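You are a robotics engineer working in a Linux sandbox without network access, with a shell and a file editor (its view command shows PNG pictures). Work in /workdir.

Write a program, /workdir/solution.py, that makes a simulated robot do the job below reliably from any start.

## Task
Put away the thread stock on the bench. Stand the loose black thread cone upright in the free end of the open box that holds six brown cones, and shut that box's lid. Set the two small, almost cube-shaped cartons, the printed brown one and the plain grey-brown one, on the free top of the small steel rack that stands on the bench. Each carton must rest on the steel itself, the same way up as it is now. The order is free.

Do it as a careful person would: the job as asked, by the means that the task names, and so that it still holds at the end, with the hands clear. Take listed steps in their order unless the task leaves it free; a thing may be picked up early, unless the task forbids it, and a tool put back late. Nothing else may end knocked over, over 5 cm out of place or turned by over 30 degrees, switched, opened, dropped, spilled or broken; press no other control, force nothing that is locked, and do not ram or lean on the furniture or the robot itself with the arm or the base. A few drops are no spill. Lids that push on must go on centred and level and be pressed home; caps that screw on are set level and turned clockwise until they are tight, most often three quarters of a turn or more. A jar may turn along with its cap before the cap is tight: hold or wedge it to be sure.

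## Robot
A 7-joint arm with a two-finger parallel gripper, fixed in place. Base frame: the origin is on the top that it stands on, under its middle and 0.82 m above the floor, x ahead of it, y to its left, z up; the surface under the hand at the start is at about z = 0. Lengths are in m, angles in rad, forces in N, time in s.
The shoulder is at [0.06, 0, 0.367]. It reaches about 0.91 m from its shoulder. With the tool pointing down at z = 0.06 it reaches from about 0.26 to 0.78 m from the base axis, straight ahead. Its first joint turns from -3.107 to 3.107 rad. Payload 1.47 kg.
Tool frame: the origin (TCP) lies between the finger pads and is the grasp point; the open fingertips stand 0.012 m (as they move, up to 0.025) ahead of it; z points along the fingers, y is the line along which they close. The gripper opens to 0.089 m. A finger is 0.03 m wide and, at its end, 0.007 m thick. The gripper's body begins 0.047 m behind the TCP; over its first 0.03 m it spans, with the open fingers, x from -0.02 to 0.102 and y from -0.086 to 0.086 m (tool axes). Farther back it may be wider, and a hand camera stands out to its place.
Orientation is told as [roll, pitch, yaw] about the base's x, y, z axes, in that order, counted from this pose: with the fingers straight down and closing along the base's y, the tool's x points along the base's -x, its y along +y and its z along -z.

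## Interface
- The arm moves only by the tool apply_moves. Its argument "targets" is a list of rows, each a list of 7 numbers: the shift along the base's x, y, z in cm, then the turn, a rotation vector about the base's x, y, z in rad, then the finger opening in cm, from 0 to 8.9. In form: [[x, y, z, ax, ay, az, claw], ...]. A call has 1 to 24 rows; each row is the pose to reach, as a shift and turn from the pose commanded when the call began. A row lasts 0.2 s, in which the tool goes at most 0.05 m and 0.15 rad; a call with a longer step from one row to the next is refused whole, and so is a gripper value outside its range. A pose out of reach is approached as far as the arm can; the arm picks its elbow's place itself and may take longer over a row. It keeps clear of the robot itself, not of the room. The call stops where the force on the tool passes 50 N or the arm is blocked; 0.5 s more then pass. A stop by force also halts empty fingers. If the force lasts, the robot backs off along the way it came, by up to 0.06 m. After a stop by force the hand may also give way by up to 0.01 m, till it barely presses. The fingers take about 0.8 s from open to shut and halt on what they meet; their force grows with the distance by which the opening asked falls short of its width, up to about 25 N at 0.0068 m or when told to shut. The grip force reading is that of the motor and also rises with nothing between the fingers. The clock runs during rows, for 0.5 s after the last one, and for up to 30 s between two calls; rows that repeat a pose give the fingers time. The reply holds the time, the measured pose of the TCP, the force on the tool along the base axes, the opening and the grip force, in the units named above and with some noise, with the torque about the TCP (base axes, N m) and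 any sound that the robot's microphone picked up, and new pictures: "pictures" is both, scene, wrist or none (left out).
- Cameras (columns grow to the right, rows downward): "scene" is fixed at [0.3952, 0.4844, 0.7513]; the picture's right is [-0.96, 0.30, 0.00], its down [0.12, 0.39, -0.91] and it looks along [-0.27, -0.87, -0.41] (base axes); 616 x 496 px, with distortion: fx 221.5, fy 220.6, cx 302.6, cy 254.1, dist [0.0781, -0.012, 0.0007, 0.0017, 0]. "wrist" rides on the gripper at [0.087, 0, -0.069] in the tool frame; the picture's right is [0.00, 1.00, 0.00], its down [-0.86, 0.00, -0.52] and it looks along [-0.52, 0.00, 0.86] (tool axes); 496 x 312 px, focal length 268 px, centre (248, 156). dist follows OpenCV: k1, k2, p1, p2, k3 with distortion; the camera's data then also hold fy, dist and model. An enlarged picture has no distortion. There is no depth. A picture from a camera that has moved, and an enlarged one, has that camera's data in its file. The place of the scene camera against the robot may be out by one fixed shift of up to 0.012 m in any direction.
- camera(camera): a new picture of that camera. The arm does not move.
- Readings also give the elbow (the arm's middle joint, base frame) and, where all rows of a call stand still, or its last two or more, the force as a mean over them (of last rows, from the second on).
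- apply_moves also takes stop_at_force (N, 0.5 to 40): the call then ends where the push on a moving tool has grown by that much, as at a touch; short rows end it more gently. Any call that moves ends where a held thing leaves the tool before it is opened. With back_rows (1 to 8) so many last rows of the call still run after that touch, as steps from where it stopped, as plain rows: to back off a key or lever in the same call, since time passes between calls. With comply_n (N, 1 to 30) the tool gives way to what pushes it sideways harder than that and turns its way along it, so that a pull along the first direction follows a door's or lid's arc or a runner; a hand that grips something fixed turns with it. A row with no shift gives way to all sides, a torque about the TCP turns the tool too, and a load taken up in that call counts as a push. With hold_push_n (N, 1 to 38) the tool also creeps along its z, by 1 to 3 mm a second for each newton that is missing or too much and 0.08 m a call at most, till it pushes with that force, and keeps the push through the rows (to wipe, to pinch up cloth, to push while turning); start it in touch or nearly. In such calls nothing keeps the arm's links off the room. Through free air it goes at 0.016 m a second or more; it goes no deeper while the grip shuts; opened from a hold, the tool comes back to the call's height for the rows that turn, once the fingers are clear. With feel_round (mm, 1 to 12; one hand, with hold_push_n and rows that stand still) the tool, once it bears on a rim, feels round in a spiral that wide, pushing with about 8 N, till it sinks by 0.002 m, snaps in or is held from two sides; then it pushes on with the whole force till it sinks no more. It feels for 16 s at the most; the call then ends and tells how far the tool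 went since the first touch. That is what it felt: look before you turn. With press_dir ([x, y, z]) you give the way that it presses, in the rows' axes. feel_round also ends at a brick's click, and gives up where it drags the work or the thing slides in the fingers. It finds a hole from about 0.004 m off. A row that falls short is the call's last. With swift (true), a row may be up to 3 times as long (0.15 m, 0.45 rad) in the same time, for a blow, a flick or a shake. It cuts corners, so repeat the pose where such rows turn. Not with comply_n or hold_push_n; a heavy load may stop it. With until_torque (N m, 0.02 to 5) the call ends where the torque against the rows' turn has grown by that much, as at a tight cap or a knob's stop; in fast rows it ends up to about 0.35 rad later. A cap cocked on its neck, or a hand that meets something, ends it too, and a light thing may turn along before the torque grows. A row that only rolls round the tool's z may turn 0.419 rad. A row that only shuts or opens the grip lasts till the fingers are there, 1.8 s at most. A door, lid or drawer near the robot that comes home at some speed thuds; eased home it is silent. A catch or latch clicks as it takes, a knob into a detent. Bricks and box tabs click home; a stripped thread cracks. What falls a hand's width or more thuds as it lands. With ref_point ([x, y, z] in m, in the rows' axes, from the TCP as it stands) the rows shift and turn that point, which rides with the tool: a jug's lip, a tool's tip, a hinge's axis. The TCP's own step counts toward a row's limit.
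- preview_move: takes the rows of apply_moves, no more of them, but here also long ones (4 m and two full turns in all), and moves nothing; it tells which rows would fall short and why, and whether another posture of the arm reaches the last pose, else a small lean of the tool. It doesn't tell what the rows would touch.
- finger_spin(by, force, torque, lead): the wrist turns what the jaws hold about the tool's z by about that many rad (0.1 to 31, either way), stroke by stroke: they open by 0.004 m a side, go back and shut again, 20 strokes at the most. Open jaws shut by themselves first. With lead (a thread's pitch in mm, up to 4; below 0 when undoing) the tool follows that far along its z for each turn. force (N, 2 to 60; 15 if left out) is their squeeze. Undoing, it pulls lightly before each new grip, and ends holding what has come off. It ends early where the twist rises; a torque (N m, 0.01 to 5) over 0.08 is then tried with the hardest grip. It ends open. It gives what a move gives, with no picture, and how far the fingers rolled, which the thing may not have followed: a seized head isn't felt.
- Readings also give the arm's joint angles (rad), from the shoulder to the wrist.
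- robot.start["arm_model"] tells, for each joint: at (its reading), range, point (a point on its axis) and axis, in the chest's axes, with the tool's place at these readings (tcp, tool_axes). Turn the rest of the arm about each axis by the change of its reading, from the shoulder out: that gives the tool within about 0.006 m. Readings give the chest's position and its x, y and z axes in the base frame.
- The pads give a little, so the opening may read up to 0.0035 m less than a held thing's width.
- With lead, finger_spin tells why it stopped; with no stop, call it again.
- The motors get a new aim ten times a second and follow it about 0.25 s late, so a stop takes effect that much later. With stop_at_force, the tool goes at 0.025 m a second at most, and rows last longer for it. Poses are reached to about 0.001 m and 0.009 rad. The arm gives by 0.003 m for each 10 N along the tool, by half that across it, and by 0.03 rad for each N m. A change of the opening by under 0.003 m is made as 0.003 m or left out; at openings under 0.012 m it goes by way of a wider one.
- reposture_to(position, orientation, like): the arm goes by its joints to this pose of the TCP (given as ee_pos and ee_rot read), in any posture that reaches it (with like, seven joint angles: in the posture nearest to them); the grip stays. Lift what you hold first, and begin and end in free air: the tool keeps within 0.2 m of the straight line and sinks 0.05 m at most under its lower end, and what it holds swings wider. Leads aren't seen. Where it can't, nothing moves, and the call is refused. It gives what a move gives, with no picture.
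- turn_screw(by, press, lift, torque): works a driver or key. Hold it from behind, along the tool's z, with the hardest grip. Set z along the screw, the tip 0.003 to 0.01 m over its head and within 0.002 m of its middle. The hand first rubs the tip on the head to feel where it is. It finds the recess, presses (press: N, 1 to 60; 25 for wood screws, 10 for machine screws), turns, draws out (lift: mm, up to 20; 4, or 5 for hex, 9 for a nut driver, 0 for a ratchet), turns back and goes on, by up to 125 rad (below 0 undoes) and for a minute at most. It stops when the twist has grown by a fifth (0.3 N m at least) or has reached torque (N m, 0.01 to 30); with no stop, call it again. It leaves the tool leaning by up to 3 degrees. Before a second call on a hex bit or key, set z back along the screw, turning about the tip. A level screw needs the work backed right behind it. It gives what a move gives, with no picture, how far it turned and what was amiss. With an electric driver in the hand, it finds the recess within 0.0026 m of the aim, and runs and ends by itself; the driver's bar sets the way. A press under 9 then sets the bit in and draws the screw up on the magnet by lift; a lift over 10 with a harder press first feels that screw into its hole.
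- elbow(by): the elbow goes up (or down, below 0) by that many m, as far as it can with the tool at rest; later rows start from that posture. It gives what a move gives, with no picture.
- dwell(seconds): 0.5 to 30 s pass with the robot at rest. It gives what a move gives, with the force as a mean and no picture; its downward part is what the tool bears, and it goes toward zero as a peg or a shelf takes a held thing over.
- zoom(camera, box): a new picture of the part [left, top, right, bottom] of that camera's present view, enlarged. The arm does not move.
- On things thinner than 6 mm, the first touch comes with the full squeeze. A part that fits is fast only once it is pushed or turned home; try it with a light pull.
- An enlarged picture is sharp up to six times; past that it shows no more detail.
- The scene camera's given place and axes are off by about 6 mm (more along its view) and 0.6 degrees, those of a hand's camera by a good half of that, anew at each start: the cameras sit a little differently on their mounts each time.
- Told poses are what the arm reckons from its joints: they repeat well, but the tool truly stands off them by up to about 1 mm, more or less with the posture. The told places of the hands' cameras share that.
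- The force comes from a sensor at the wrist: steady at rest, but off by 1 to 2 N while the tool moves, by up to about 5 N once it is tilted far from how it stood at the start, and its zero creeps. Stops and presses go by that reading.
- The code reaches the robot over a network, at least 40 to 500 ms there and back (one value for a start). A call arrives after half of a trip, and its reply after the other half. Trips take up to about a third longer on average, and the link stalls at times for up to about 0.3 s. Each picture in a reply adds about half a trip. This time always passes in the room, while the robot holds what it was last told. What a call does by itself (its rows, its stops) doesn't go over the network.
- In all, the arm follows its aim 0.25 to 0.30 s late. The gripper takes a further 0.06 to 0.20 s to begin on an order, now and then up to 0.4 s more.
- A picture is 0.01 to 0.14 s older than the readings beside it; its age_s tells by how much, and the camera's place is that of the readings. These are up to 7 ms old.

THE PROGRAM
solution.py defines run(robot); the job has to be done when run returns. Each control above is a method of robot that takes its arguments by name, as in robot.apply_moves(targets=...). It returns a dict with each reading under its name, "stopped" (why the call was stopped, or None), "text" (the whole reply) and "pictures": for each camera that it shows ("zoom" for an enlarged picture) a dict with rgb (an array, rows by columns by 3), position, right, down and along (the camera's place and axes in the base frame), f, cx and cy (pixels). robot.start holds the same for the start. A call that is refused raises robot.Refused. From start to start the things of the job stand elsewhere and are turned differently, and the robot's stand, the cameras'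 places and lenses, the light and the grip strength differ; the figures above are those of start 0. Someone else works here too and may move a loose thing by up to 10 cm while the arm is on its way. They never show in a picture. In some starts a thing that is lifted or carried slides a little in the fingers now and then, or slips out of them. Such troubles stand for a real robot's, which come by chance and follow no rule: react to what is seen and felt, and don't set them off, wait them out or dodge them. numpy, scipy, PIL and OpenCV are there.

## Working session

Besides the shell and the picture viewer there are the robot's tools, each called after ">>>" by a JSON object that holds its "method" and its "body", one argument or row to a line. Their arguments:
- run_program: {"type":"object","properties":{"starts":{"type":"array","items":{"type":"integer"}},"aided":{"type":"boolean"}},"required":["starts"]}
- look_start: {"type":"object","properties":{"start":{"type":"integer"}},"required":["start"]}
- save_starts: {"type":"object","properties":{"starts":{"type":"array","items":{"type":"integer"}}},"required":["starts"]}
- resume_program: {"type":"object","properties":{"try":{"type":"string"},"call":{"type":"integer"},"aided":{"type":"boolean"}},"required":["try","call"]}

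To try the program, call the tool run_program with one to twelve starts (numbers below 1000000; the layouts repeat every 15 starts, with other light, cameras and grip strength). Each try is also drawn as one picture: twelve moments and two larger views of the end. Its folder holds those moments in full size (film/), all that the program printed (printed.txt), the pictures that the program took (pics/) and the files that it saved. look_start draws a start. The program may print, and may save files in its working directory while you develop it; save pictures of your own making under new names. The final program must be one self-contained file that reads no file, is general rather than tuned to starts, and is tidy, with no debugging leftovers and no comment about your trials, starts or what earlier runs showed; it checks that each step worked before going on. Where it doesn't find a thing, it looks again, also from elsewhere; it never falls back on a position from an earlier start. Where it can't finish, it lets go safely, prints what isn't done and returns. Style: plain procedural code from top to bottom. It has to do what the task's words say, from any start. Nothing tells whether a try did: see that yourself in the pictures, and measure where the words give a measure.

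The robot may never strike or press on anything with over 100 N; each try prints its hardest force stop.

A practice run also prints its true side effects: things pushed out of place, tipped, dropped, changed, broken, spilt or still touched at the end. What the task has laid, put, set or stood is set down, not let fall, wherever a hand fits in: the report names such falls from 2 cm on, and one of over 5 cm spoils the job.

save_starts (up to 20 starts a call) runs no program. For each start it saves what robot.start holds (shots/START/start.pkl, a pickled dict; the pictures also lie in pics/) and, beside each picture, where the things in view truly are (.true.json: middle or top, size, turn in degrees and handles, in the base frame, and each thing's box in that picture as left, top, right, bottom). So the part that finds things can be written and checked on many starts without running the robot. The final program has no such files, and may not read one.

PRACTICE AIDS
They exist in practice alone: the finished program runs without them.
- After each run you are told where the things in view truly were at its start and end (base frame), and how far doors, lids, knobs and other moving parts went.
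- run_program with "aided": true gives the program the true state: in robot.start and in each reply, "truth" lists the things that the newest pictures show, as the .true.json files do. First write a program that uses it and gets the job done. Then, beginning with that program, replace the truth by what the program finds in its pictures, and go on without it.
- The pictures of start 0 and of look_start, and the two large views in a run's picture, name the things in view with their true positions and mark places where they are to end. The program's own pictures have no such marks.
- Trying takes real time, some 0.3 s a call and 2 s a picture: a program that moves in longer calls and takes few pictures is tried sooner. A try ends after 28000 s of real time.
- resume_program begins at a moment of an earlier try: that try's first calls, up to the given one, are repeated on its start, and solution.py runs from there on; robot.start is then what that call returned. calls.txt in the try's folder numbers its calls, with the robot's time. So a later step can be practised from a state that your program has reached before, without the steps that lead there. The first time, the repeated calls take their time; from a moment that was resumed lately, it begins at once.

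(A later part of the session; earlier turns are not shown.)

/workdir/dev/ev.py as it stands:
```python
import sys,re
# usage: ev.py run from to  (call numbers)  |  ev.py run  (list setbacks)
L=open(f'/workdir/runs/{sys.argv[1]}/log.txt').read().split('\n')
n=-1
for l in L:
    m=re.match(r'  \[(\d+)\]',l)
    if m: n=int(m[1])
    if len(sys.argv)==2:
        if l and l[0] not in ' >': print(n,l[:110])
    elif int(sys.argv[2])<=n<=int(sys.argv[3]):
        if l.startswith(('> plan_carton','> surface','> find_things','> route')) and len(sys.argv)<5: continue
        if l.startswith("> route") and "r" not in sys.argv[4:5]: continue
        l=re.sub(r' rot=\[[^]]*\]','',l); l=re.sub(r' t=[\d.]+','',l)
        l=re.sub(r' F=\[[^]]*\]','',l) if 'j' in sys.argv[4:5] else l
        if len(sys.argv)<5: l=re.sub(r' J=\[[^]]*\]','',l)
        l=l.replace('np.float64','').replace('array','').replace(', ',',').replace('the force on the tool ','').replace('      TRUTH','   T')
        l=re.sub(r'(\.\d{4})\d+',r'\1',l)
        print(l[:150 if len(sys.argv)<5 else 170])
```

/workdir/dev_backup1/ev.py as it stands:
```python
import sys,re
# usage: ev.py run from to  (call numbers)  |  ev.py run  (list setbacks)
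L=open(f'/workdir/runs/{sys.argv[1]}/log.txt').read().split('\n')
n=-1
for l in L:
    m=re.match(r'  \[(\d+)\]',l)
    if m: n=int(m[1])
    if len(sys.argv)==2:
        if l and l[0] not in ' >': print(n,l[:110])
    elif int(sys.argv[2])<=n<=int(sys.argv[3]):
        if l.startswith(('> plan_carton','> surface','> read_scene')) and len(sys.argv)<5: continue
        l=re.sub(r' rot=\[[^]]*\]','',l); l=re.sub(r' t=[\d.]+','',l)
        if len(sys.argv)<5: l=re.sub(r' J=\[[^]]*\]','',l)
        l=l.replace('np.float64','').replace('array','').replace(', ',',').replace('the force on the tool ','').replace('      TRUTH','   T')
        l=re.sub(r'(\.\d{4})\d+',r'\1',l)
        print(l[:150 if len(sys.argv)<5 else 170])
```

>>> {"method": "run_program", "body": {
  "starts": [30,33,34,35],
  "aided": true
}}

```text
start 30: the program ran to its end; ended at 876 s after 509 calls; force stops 0; side effects: none; picture: runs/016_start30/film.png
truly, at the start (base frame, m): thread cone middle [0.55, -0.12, 0.042], turned 90.0 degrees; rack box 4 top [0.48, -0.27, 0.003], turned 90.0 degrees; lid middle [0.48, -0.337, 0.154], turned to 105.0 degrees (shut 0.0, open 130.0); Sitarvik thread box middle [0.163, -0.221, 0.05], turned 41.0 degrees; bench rack shelf top [0.112, -0.49, 0.27], turned 90.0 degrees; grey thread box middle [0.04, -0.22, 0.043], turned 90.0 degrees; lid middle [-0.046, -0.49, 0.366], turned to -0.0 degrees (shut 0.0, open 130.0); Sitarvik box of orange thread middle [-0.041, -0.49, 0.318], turned -180.0 degrees; Sitarvik box of blue thread middle [-0.26, -0.49, 0.318], turned -180.0 degrees
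truly, at the end (base frame, m): thread cone middle [0.404, -0.271, 0.045], turned 120.0 degrees; lid middle [0.48, -0.337, 0.154], turned to 105.0 degrees (shut 0.0, open 130.0); Sitarvik thread box middle [0.163, -0.221, 0.05], turned 41.0 degrees; bench rack shelf top [0.112, -0.49, 0.27], turned 90.0 degrees; grey thread box middle [0.04, -0.22, 0.043], turned 90.0 degrees; thread cone middle [0.48, -0.247, 0.048], turned -85.0 degrees; thread cone middle [0.48, -0.295, 0.048], turned -122.0 degrees; Sitarvik box of brown thread middle [0.48, -0.27, 0.048], turned 90.0 degrees; thread cone middle [0.53, -0.247, 0.048], turned -159.0 degrees; thread cone middle [0.53, -0.295, 0.048], turned 164.0 degrees; thread cone middle [0.581, -0.247, 0.048], turned 127.0 degrees; thread cone middle [0.581, -0.295, 0.048], turned 90.0 degrees; thread cone middle [0.67, -0.24, 0.054], turned -70.0 degrees; thread cone middle [0.66, -0.16, 0.054], turned -120.0 degrees; lid middle [0.7, -0.514, 0.098], turned to -0.0 degrees (shut 0.0, open 130.0)
truly, parts that move: lid turns from 0 (shut) to 130 (open) degrees: 105 at the start, 105 to 105 on the way, 105 at the end; lid turns from 0 (shut) to 130 (open) degrees: -0 at the start, -0 to -0 on the way, -0 at the end; lid turns from 0 (shut) to 130 (open) degrees: -0 at the start, -0 to -0 on the way, -0 at the end; lid turns from 0 (shut) to 130 (open) degrees: 105 at the start, 105 to 105 on the way, 105 at the end; lid turns from 0 (shut) to 130 (open) degrees: -0 at the start, -0 to -0 on the way, -0 at the end; lid turns from 0 (shut) to 130 (open) degrees: -0 at the start, -0 to -0 on the way, -0 at the end; sample drawer slides from 0 (shut) to 320 (open) mm: 0 at the start, 0 to 0 on the way, 0 at the end; lid turns from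 0 (shut) to 130 (open) degrees: -0 at the start, -0 to -0 on the way, -0 at the end
TOPPLE [0.6212 0.7836 0.    ]
black cone: toppled for the test
black cone: the black cone does not stand where it should
black cone: the black cone does not lie where it should
black cone: the black cone does not lie where it should
black cone: the black cone does not lie where it should
Not done: lid, printed brown carton, plain grey carton

start 33: the program ran to its end; ended at 614 s after 253 calls; force stops 0; side effects: rack box cone tipped; picture: runs/016_start33/film.png
truly, at the start (base frame, m): thread cone middle [0.12, 0.75, 0.042], turned 180.0 degrees; rack box 4 top [0.27, 0.68, 0.003], turned 180.0 degrees; lid middle [0.337, 0.68, 0.154], turned to 105.0 degrees (shut 0.0, open 130.0); Sitarvik thread box middle [0.22, 0.41, 0.05], turned 180.0 degrees; bench rack shelf top [0.49, 0.312, 0.27], turned 180.0 degrees; grey thread box middle [0.205, 0.272, 0.043], turned 149.0 degrees
truly, at the end (base frame, m): thread cone middle [0.066, 0.778, 0.019], turned -106.0 degrees; rack box 4 top [0.27, 0.68, 0.003], turned 180.0 degrees; lid middle [0.337, 0.68, 0.154], turned to 105.0 degrees (shut 0.0, open 130.0); Sitarvik thread box middle [0.22, 0.41, 0.05], turned 180.0 degrees; grey thread box middle [0.205, 0.272, 0.043], turned 149.0 degrees
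truly, parts that move: lid turns from 0 (shut) to 130 (open) degrees: 105 at the start, 105 to 105 on the way, 105 at the end; lid turns from 0 (shut) to 130 (open) degrees: 105 at the start, 105 to 105 on the way, 105 at the end; lid turns from 0 (shut) to 130 (open) degrees: -0 at the start, -0 to -0 on the way, -0 at the end; lid turns from 0 (shut) to 130 (open) degrees: -0 at the start, -0 to -0 on the way, -0 at the end; lid turns from 0 (shut) to 130 (open) degrees: -0 at the start, -0 to -0 on the way, -0 at the end; lid turns from 0 (shut) to 130 (open) degrees: -0 at the start, -0 to -0 on the way, -0 at the end
TOPPLE [-0.9851  0.1718  0.    ]
black cone: toppled for the test
black cone: no grasp reaches the black cone
black cone: no grasp reaches the black cone
black cone: no grasp reaches the black cone
black cone: no grasp reaches the black cone
black cone: no grasp reaches the black cone
black cone: no grasp reaches the black cone
black cone: no grasp reaches the black cone
Not done: black cone, lid, printed brown carton, plain grey carton

start 34: the program ran to its end; ended at 557 s after 260 calls; force stops 0; side effects: rack box cone tipped; picture: runs/016_start34/film.png
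truly, at the start (base frame, m): thread cone middle [0.12, 0.75, 0.042], turned 180.0 degrees; rack box 4 top [0.27, 0.68, 0.003], turned 180.0 degrees; lid middle [0.337, 0.68, 0.154], turned to 105.0 degrees (shut 0.0, open 130.0); Sitarvik thread box middle [0.22, 0.41, 0.05], turned 180.0 degrees; bench rack shelf top [0.49, 0.312, 0.27], turned 180.0 degrees; grey thread box middle [0.204, 0.276, 0.043], turned 155.0 degrees; thread cone middle [0.39, 0.136, 0.318], turned -53.0 degrees; lid middle [0.49, 0.153, 0.366], turned to -0.0 degrees (shut 0.0, open 130.0); Sitarvik box of orange thread middle [0.49, 0.159, 0.318], turned -90.0 degrees
truly, at the end (base frame, m): thread cone middle [0.06, 0.76, 0.019], turned -67.0 degrees; rack box 4 top [0.27, 0.68, 0.003], turned 180.0 degrees; lid middle [0.337, 0.68, 0.154], turned to 105.0 degrees (shut 0.0, open 130.0); Sitarvik thread box middle [0.22, 0.41, 0.05], turned 180.0 degrees; bench rack shelf top [0.49, 0.312, 0.27], turned 180.0 degrees; grey thread box middle [0.204, 0.276, 0.043], turned 155.0 degrees
truly, parts that move: lid turns from 0 (shut) to 130 (open) degrees: 105 at the start, 105 to 105 on the way, 105 at the end; lid turns from 0 (shut) to 130 (open) degrees: -0 at the start, -0 to -0 on the way, -0 at the end; lid turns from 0 (shut) to 130 (open) degrees: -0 at the start, -0 to -0 on the way, -0 at the end; lid turns from 0 (shut) to 130 (open) degrees: -0 at the start, -0 to -0 on the way, -0 at the end; lid turns from 0 (shut) to 130 (open) degrees: 105 at the start, 105 to 105 on the way, 105 at the end; lid turns from 0 (shut) to 130 (open) degrees: -0 at the start, -0 to -0 on the way, -0 at the end; sample drawer slides from 0 (shut) to 320 (open) mm: 0 at the start, 0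 to 0 on the way, 0 at the end
TOPPLE [-0.9941  0.1089  0.    ]
black cone: toppled for the test
black cone: no grasp reaches the black cone
black cone: no grasp reaches the black cone
black cone: no grasp reaches the black cone
black cone: no grasp reaches the black cone
black cone: no grasp reaches the black cone
black cone: no grasp reaches the black cone
black cone: no grasp reaches the black cone
Not done: black cone, lid, printed brown carton, plain grey carton

start 35: the program ran to its end; ended at 745 s after 392 calls; force stops 0; side effects: none; picture: runs/016_start35/film.png
truly, at the start (base frame, m): thread cone middle [0.55, -0.12, 0.042], turned 90.0 degrees; rack box 4 top [0.48, -0.27, 0.003], turned 90.0 degrees; lid middle [0.48, -0.337, 0.154], turned to 105.0 degrees (shut 0.0, open 130.0); Sitarvik thread box middle [0.225, -0.217, 0.05], turned 127.0 degrees; bench rack shelf top [0.112, -0.49, 0.27], turned 90.0 degrees; grey thread box middle [0.04, -0.22, 0.043], turned 90.0 degrees; lid middle [-0.046, -0.49, 0.366], turned to -0.0 degrees (shut 0.0, open 130.0); Sitarvik box of orange thread middle [-0.041, -0.49, 0.318], turned -180.0 degrees
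truly, at the end (base frame, m): thread cone middle [0.405, -0.269, 0.045], turned 157.0 degrees; lid middle [0.48, -0.337, 0.154], turned to 105.0 degrees (shut 0.0, open 130.0); Sitarvik thread box middle [0.225, -0.217, 0.05], turned 127.0 degrees; bench rack shelf top [0.112, -0.49, 0.27], turned 90.0 degrees; grey thread box middle [0.04, -0.22, 0.043], turned 90.0 degrees; thread cone middle [0.48, -0.247, 0.048], turned -85.0 degrees; thread cone middle [0.48, -0.295, 0.048], turned -122.0 degrees; Sitarvik box of brown thread middle [0.48, -0.27, 0.048], turned 90.0 degrees; thread cone middle [0.53, -0.247, 0.048], turned -159.0 degrees; thread cone middle [0.53, -0.295, 0.048], turned 164.0 degrees; thread cone middle [0.581, -0.247, 0.048], turned 127.0 degrees; thread cone middle [0.581, -0.295, 0.048], turned 90.0 degrees; thread cone middle [0.67, -0.24, 0.054], turned -70.0 degrees; thread cone middle [0.66, -0.16, 0.054], turned -120.0 degrees; lid middle [0.7, -0.514, 0.098], turned to -0.0 degrees (shut 0.0, open 130.0)
truly, parts that move: lid turns from 0 (shut) to 130 (open) degrees: 105 at the start, 105 to 105 on the way, 105 at the end; lid turns from 0 (shut) to 130 (open) degrees: -0 at the start, -0 to -0 on the way, -0 at the end; lid turns from 0 (shut) to 130 (open) degrees: -0 at the start, -0 to -0 on the way, -0 at the end; lid turns from 0 (shut) to 130 (open) degrees: 105 at the start, 105 to 105 on the way, 105 at the end; lid turns from 0 (shut) to 130 (open) degrees: -0 at the start, -0 to -0 on the way, -0 at the end; lid turns from 0 (shut) to 130 (open) degrees: -0 at the start, -0 to -0 on the way, -0 at the end; sample drawer slides from 0 (shut) to 320 (open) mm: 0 at the start, 0 to 0 on the way, 0 at the end; lid turns from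 0 (shut) to 130 (open) degrees: -0 at the start, -0 to -0 on the way, -0 at the end
TOPPLE [-0.0757  0.9971  0.    ]
black cone: toppled for the test
black cone: the black cone does not stand where it should
Not done: lid, printed brown carton, plain grey carton
```

```bash
cd /workdir; for s in 30 35 33; do echo == $s; grep -n "plan_cone\|TRUTH thread\|find_lying\|SETBACK\|confirm_tube" runs/016_start$s/log.txt | sed 's/np.float64//g; s/array//g; s/\(\.[0-9][0-9][0-9]\)[0-9]*/\1/g' | cut -c1-150 | head -42; done
```

```text
== 30
2:      TRUTH thread cone ([0.55, -0.12, 0.042], 90.0, 0, None)
92:      TRUTH thread cone ([0.579, -0.066, 0.019], 162.0, 96, None)
145:> find_lying_cone (5.2s) {'score': 0.941, 'top': ([ 0.580, -0.065,  0.038 ]), 'angle': (1.117)}
147:> plan_cone_rescue (0.7s) ((0.024), '[ 0.580 -0.065  0.034] head=64 lean=0.35 roll=1.24', (-1.324))
153:> find_lying_cone (0.6s) {'score': 0.822, 'top': ([ 0.579, -0.065,  0.038 ]), 'angle': (1.047)}
156:> find_lying_cone (0.5s) {'score': 0.810, 'top': ([ 0.579, -0.065,  0.038 ]), 'angle': (1.047)}
160:      TRUTH thread cone ([0.58, -0.067, 0.139], 162.0, 96, None)
161:> plan_cone_parking (1.0s) [ 0.500 -0.056  0.040] head=-60 lean=-1.32 roll=-0.92
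164:      TRUTH thread cone ([0.512, -0.069, 0.121], -31.0, 7, None)
166:      TRUTH thread cone ([0.507, -0.069, 0.121], -32.0, 2, None)
169:      TRUTH thread cone ([0.507, -0.069, 0.059], -32.0, 2, None)
171:      TRUTH thread cone ([0.507, -0.069, 0.042], -32.0, 2, None)
173:      TRUTH thread cone ([0.508, -0.068, 0.042], -32.0, 0, None)
199:> plan_cone (4.4s) ((0.006), '[ 0.507 -0.067  0.068 ] head=-15 lean=-0.00 roll=-0.11')
205:> confirm_tube (0.0s) (([ 0.508, -0.068,  0.083 ]), ([ 0.001 , -0.000,  0.    ]))
207:      TRUTH thread cone ([0.523, -0.022, 0.019], -18.0, 96, None)
209:> confirm_tube SETBACK the black cone does not stand where it should
252:> find_lying_cone (5.4s) {'score': 0.921, 'top': ([ 0.522, -0.021,  0.038 ]), 'angle': (4.328)}
254:> plan_cone_rescue (0.6s) ((0.014), '[ 0.522 -0.021  0.034] head=-112 lean=0.35 roll=-1.91', (-1.324))
259:> find_lying_cone (0.5s) {'score': 0.702, 'top': ([ 0.522, -0.021,  0.038 ]), 'angle': (4.328)}
262:> find_lying_cone (0.5s) None
332:> find_lying_cone (5.4s) {'score': 0.986, 'top': ([ 0.522, -0.021,  0.038 ]), 'angle': (4.328)}
334:> plan_cone_rescue (0.8s) ((0.014), '[ 0.522 -0.021  0.034] head=-112 lean=0.35 roll=-1.91', (-1.324))
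339:> find_lying_cone (0.5s) {'score': 0.713, 'top': ([ 0.521, -0.021,  0.038 ]), 'angle': (4.328)}
342:> find_lying_cone (0.5s) None
396:> find_lying_cone (5.4s) {'score': 0.969, 'top': ([ 0.522, -0.021,  0.038 ]), 'angle': (4.328)}
398:> plan_cone_rescue (0.7s) ((0.014), '[ 0.522 -0.021  0.034] head=-112 lean=0.35 roll=-1.91', (-1.324))
403:> find_lying_cone (0.5s) {'score': 0.715, 'top': ([ 0.521, -0.021,  0.038 ]), 'angle': (4.328)}
406:> find_lying_cone (0.6s) None
449:> find_lying_cone (5.0s) {'score': 0.987, 'top': ([ 0.522, -0.021,  0.038 ]), 'angle': (4.328)}
451:> plan_cone_rescue (0.5s) ((0.014), '[ 0.522 -0.021  0.034] head=-112 lean=0.35 roll=-1.91', (-1.324))
456:> find_lying_cone (0.5s) {'score': 0.697, 'top': ([ 0.521, -0.022,  0.038 ]), 'angle': (4.328)}
459:> find_lying_cone (0.5s) {'score': 0.656, 'top': ([ 0.521, -0.021,  0.038 ]), 'angle': (4.328)}
463:      TRUTH thread cone ([0.522, -0.022, 0.139], -18.0, 96, None)
464:> plan_cone_parking (0.9s) [ 0.500 -0.056  0.039] head=-60 lean=-1.32 roll=-0.92
467:      TRUTH thread cone ([0.509, -0.069, 0.122], 16.0, 3, None)
473:      TRUTH thread cone ([0.51, -0.069, 0.059], 16.0, 3, None)
475:      TRUTH thread cone ([0.509, -0.069, 0.042], 16.0, 3, None)
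477:      TRUTH thread cone ([0.507, -0.07, 0.042], 15.0, 0, None)
619:> plan_cone (4.2s) ((0.003), '[ 0.506  -0.069  0.068 ] head=-15 lean=-0.00 roll=-0.11')
646:> confirm_tube (0.0s) (([ 0.508, -0.069,  0.083 ]), ([0.002, 0.    , 0.    ]))
649:> confirm_tube (0.0s) (([ 0.508, -0.069,  0.083 ]), ([0., 0., 0.]))
== 35
2:      TRUTH thread cone ([0.55, -0.12, 0.042], 90.0, 0, None)
110:      TRUTH thread cone ([0.56, -0.059, 0.019], -157.0, 96, None)
163:> find_lying_cone (5.4s) {'score': 0.955, 'top': ([ 0.559, -0.059,  0.038 ]), 'angle': (1.466)}
165:> plan_cone_rescue (0.7s) ((0.024), '[ 0.559 -0.059  0.034] head=84 lean=0.35 roll=1.59', (-1.324))
171:> find_lying_cone (0.5s) {'score': 0.798, 'top': ([ 0.559, -0.058,  0.038 ]), 'angle': (1.396)}
174:> find_lying_cone (0.6s) {'score': 0.780, 'top': ([ 0.560, -0.058,  0.038 ]), 'angle': (1.396)}
178:      TRUTH thread cone ([0.56, -0.06, 0.139], -160.0, 96, None)
179:> plan_cone_parking (1.1s) [ 0.499 -0.060  0.039] head=-60 lean=-1.32 roll=-0.91
182:      TRUTH thread cone ([0.517, -0.073, 0.124], -46.0, 20, None)
184:      TRUTH thread cone ([0.507, -0.073, 0.121], -50.0, 2, None)
187:      TRUTH thread cone ([0.507, -0.073, 0.059], -50.0, 2, None)
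189:      TRUTH thread cone ([0.508, -0.074, 0.042], -50.0, 2, None)
191:      TRUTH thread cone ([0.51, -0.074, 0.042], -50.0, 0, None)
216:> plan_cone (4.3s) ((0.003), '[ 0.508 -0.073  0.068 ] head=-15 lean=-0.00 roll=-0.10')
221:> confirm_tube (0.0s) (([ 0.510, -0.073,  0.083 ]), ([0.002, 0.    , 0.    ]))
223:      TRUTH thread cone ([0.573, -0.054, 0.019], -76.0, 96, None)
225:> confirm_tube SETBACK the black cone does not stand where it should
277:> find_lying_cone (5.5s) {'score': 0.787, 'top': ([ 0.574, -0.052,  0.038 ]), 'angle': (3.420)}
279:> plan_cone_rescue (0.6s) ((0.012), '[ 0.574 -0.052  0.034] head=-164 lean=0.35 roll=-2.76', (-1.324))
284:> find_lying_cone (0.6s) {'score': 0.762, 'top': ([ 0.592, -0.046,  0.038 ]), 'angle': (0.279)}
287:> find_lying_cone (0.5s) {'score': 0.744, 'top': ([ 0.574, -0.052,  0.038 ]), 'angle': (3.420)}
291:      TRUTH thread cone ([0.573, -0.053, 0.139], -76.0, 96, None)
292:> plan_cone_parking (1.0s) [ 0.499 -0.060  0.04  ] head=-60 lean=-1.32 roll=-0.91
295:      TRUTH thread cone ([0.508, -0.073, 0.123], 52.0, 1, None)
301:      TRUTH thread cone ([0.508, -0.073, 0.061], 52.0, 1, None)
303:      TRUTH thread cone ([0.508, -0.073, 0.042], 52.0, 1, None)
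305:      TRUTH thread cone ([0.507, -0.073, 0.042], 52.0, 0, None)
450:> plan_cone (4.3s) ((0.003), '[ 0.506 -0.072  0.068 ] head=-15 lean=-0.00 roll=-0.10')
477:> confirm_tube (0.0s) (([ 0.508 , -0.072,  0.083 ]), ([0.001, 0.    , 0.    ]))
480:> confirm_tube (0.0s) (([ 0.508, -0.072,  0.083 ]), ([0.000, 0.    , 0.    ]))
484:      TRUTH thread cone ([0.507, -0.073, 0.162], 52.0, 0, None)
487:      TRUTH thread cone ([0.508, -0.073, 0.202], 52.0, 0, None)
489:      TRUTH thread cone ([0.404, -0.27, 0.202], 157.0, 1, None)
495:      TRUTH thread cone ([0.405, -0.27, 0.195], 157.0, 1, None)
499:      TRUTH thread cone ([0.405, -0.269, 0.18], 157.0, 0, None)
501:      TRUTH thread cone ([0.405, -0.269, 0.117], 157.0, 0, None)
503:      TRUTH thread cone ([0.405, -0.27, 0.053], 157.0, 0, None)
505:      TRUTH thread cone ([0.405, -0.269, 0.045], 157.0, 0, None)
512:> confirm_tube (0.0s) (([ 0.404, -0.267,  0.086 ]), ([0.   , 0.002, 0.   ]))
== 33
2:      TRUTH thread cone ([0.12, 0.75, 0.042], 180.0, 0, None)
79:      TRUTH thread cone ([0.066, 0.778, 0.019], -106.0, 96, None)
121:> find_lying_cone (5.6s) {'score': 0.901, 'top': ([0.062, 0.780, 0.038 ]), 'angle': (2.722)}
123:> plan_cone_rescue (0.6s) ((-0.364), '[0.062 0.780 0.035 ] head=156 lean=-0.75 roll=1.16', (-0.749))
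164:> find_lying_cone (5.4s) {'score': 0.900, 'top': ([0.062, 0.780, 0.038 ]), 'angle': (2.722)}
166:> plan_cone_rescue (0.6s) ((-0.364), '[0.062 0.780 0.035 ] head=156 lean=-0.75 roll=1.16', (-0.749))
209:> find_lying_cone (5.2s) {'score': 0.906, 'top': ([0.062, 0.780, 0.038 ]), 'angle': (2.722)}
211:> plan_cone_rescue (0.6s) ((-0.364), '[0.062 0.780 0.035 ] head=156 lean=-0.75 roll=1.16', (-0.749))
254:> find_lying_cone (5.4s) {'score': 0.901, 'top': ([0.062, 0.781, 0.038 ]), 'angle': (2.722)}
256:> plan_cone_rescue (0.6s) ((-0.370), '[0.062 0.781 0.035 ] head=156 lean=-0.75 roll=1.16', (-0.749))
298:> find_lying_cone (5.5s) {'score': 0.897, 'top': ([0.062, 0.780, 0.038 ]), 'angle': (2.722)}
300:> plan_cone_rescue (0.5s) ((-0.364), '[0.062 0.780 0.035 ] head=156 lean=-0.75 roll=1.16', (-0.749))
341:> find_lying_cone (5.4s) {'score': 0.908, 'top': ([0.062, 0.780, 0.038 ]), 'angle': (2.722)}
343:> plan_cone_rescue (0.6s) ((-0.364), '[0.062 0.780 0.035 ] head=156 lean=-0.75 roll=1.16', (-0.749))
386:> find_lying_cone (5.3s) {'score': 0.905, 'top': ([0.062, 0.780, 0.038 ]), 'angle': (2.722)}
388:> plan_cone_rescue (0.6s) ((-0.364), '[0.062 0.780 0.035 ] head=156 lean=-0.75 roll=1.16', (-0.749))
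```

```bash
cd /workdir; python3 dev/ev.py 016_start30 118 135 j | cut -c1-130 | grep -v "^> \|  T "; echo; grep -n "" runs/016_start30/log.txt | sed -n '460,484p' | grep "pos=" | sed 's/ t=[0-9.]*//; s/F=\[[^]]*\]//; s/, /,/g' | cut -c1-170
```

```text
  [118] pos=[0.5,-0.0563,0.1115] w=0.0 g=22.7 J=[0.433,0.641,-0.045,2.351,-1.653,1.285,2.988]  
  [119] pos=[0.3539,-0.1135,0.4012] w=0.0 g=22.9 J=[0.218,-0.536,-0.202,2.344,-0.531,1.501,2.26]  
  [120] pos=[0.3537,-0.1135,0.4013] w=0.0 g=22.6 J=[-0.075,-0.527,0.026,2.358,-0.431,1.435,2.155]  
  [121] pos=[0.3536,-0.1136,0.4014] w=0.0 g=22.7 J=[-0.073,-0.527,0.024,2.358,-0.433,1.435,2.155]  
  [122] pos=[0.3785,0.0099,0.4012] w=0.0 g=22.9 J=[0.101,-0.555,0.201,2.384,-0.361,1.361,2.089]  
  [123] pos=[0.3789,0.0102,0.4015] w=0.0 g=22.5 J=[0.332,-0.539,0.021,2.372,-0.449,1.407,2.18]  
  [124] pos=[0.3788,0.0102,0.4016] w=0.0 g=22.4 J=[0.33,-0.539,0.023,2.372,-0.449,1.407,2.178]  
  [125] pos=[0.3455,0.132,0.4003] w=0.0 g=22.8 J=[0.531,-0.539,0.182,2.367,-0.361,1.398,2.082]  
  [126] pos=[0.3457,0.1317,0.4003] w=0.0 g=22.9 J=[0.529,-0.539,0.18,2.367,-0.361,1.396,2.082]  
  [127] pos=[0.4487,0.1181,0.401] w=0.0 g=23.2 J=[0.412,-0.173,0.112,2.046,-0.405,1.417,2.014]  
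  [128] pos=[0.4483,0.1182,0.401] w=0.0 g=22.7 J=[0.412,-0.175,0.112,2.047,-0.407,1.415,2.016]  
  [129] pos=[0.4677,-0.0021,0.4002] w=0.0 g=22.5 J=[0.258,-0.182,-0.021,2.059,-0.438,1.405,2.049]  
  [130] pos=[0.4679,-0.0016,0.4003] w=0.0 g=22.8 J=[0.26,-0.18,-0.021,2.059,-0.438,1.405,2.051]  
  [131] pos=[0.4468,-0.1215,0.4006] w=0.0 g=22.6 J=[0.106,-0.178,-0.159,2.047,-0.449,1.435,2.058]  
  [132] pos=[0.4468,-0.1213,0.4005] w=0.0 g=22.5 J=[0.106,-0.178,-0.157,2.047,-0.449,1.435,2.058]  
  [133] pos=[0.4469,-0.1213,0.4005] w=0.0528 g=0.0 J=[0.106,-0.178,-0.157,2.047,-0.449,1.435,2.058]  
  [134] pos=[0.5074,-0.0683,0.2181] w=0.0528 g=0.1 J=[0.115,0.103,-0.267,2.26,0.03,0.787,0.091]  
  [135] pos=[0.507,-0.0684,0.2183] w=0.0528 g=0.0 J=[-0.213,0.098,0.063,2.262,-0.017,0.785,0.127]  

460:  [313] pos=[0.5216,-0.0211,0.0347] rot=[0.005,-0.349,1.185]  w=0.0644 g=0.1 J=[-0.113,0.592,0.017,2.218,0.967,0.398,0.944]  
461:  [314] pos=[0.522,-0.021,0.0347] rot=[-0.004,-0.349,1.189]  w=0.0423 g=27.8 J=[-0.119,0.592,0.024,2.22,0.979,0.389,0.93]  
462:  [315] pos=[0.5211,-0.0212,0.1544] rot=[0.009,-0.349,1.177]  w=0.0423 g=27.6 J=[-0.014,0.25,-0.131,2.311,0.682,0.614,1.253]  
466:  [316] pos=[0.5009,-0.0556,0.1199] rot=[0.025,1.327,2.119]  w=0.0423 g=27.8 J=[1.691,1.497,-1.07,2.494,-0.127,0.22,2.119]  
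468:  [317] pos=[0.5008,-0.0559,0.12] rot=[0.023,1.326,2.116]  w=0.0423 g=28.3 J=[1.691,1.496,-1.07,2.494,-0.127,0.22,2.119]  
469:  [318] pos=[0.5008,-0.0559,0.12] rot=[0.023,1.326,2.116]  w=0.0423 g=28.2 J=[1.691,1.496,-1.07,2.494,-0.127,0.22,2.119]  
470:  [319] pos=[0.5008,-0.0559,0.12] rot=[0.023,1.326,2.116]  w=0.0423 g=28.2 J=[1.691,1.496,-1.07,2.494,-0.127,0.22,2.119]  
471:  [320] pos=[0.5008,-0.0559,0.12] rot=[0.023,1.326,2.116]  w=0.0423 g=27.3 J=[1.691,1.496,-1.07,2.494,-0.127,0.22,2.119]  
472:  [321] pos=[0.5011,-0.0556,0.0571] rot=[0.023,1.325,2.117]  w=0.0423 g=27.5 J=[1.642,1.614,-0.949,2.372,-0.072,0.239,2.204]  
474:  [322] pos=[0.5007,-0.0558,0.04] rot=[0.019,1.326,2.114]  w=0.0423 g=28.1 J=[1.634,1.649,-0.922,2.335,-0.056,0.248,2.227]  stopped in row 8: the force on the tool ch
476:  [323] pos=[0.5007,-0.0557,0.04] rot=[0.019,1.326,2.112]  w=0.0644 g=0.1 J=[1.634,1.649,-0.922,2.335,-0.056,0.248,2.227]  
478:  [324] pos=[0.5002,-0.0555,0.1105] rot=[0.017,1.325,2.112]  w=0.0644 g=0.0 J=[1.689,1.52,-1.045,2.48,-0.087,0.22,2.112]  
480:  [325] pos=[0.5002,-0.0556,0.1102] rot=[0.019,1.326,2.112]  w=0.0 g=20.8 J=[1.689,1.522,-1.045,2.478,-0.087,0.22,2.112]  
482:  [326] pos=[0.5002,-0.0556,0.1102] rot=[0.019,1.326,2.112]  w=0.0 g=21.3 J=[1.689,1.522,-1.045,2.478,-0.087,0.22,2.112]  
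483:  [327] pos=[0.5002,-0.0556,0.1102] rot=[0.019,1.326,2.112]  w=0.0 g=20.6 J=[1.689,1.522,-1.045,2.478,-0.087,0.22,2.112]  
484:  [328] pos=[0.5002,-0.0556,0.1102] rot=[0.019,1.326,2.112]  w=0.0 g=20.9 J=[1.689,1.522,-1.045,2.478,-0.087,0.22,2.112]  
```

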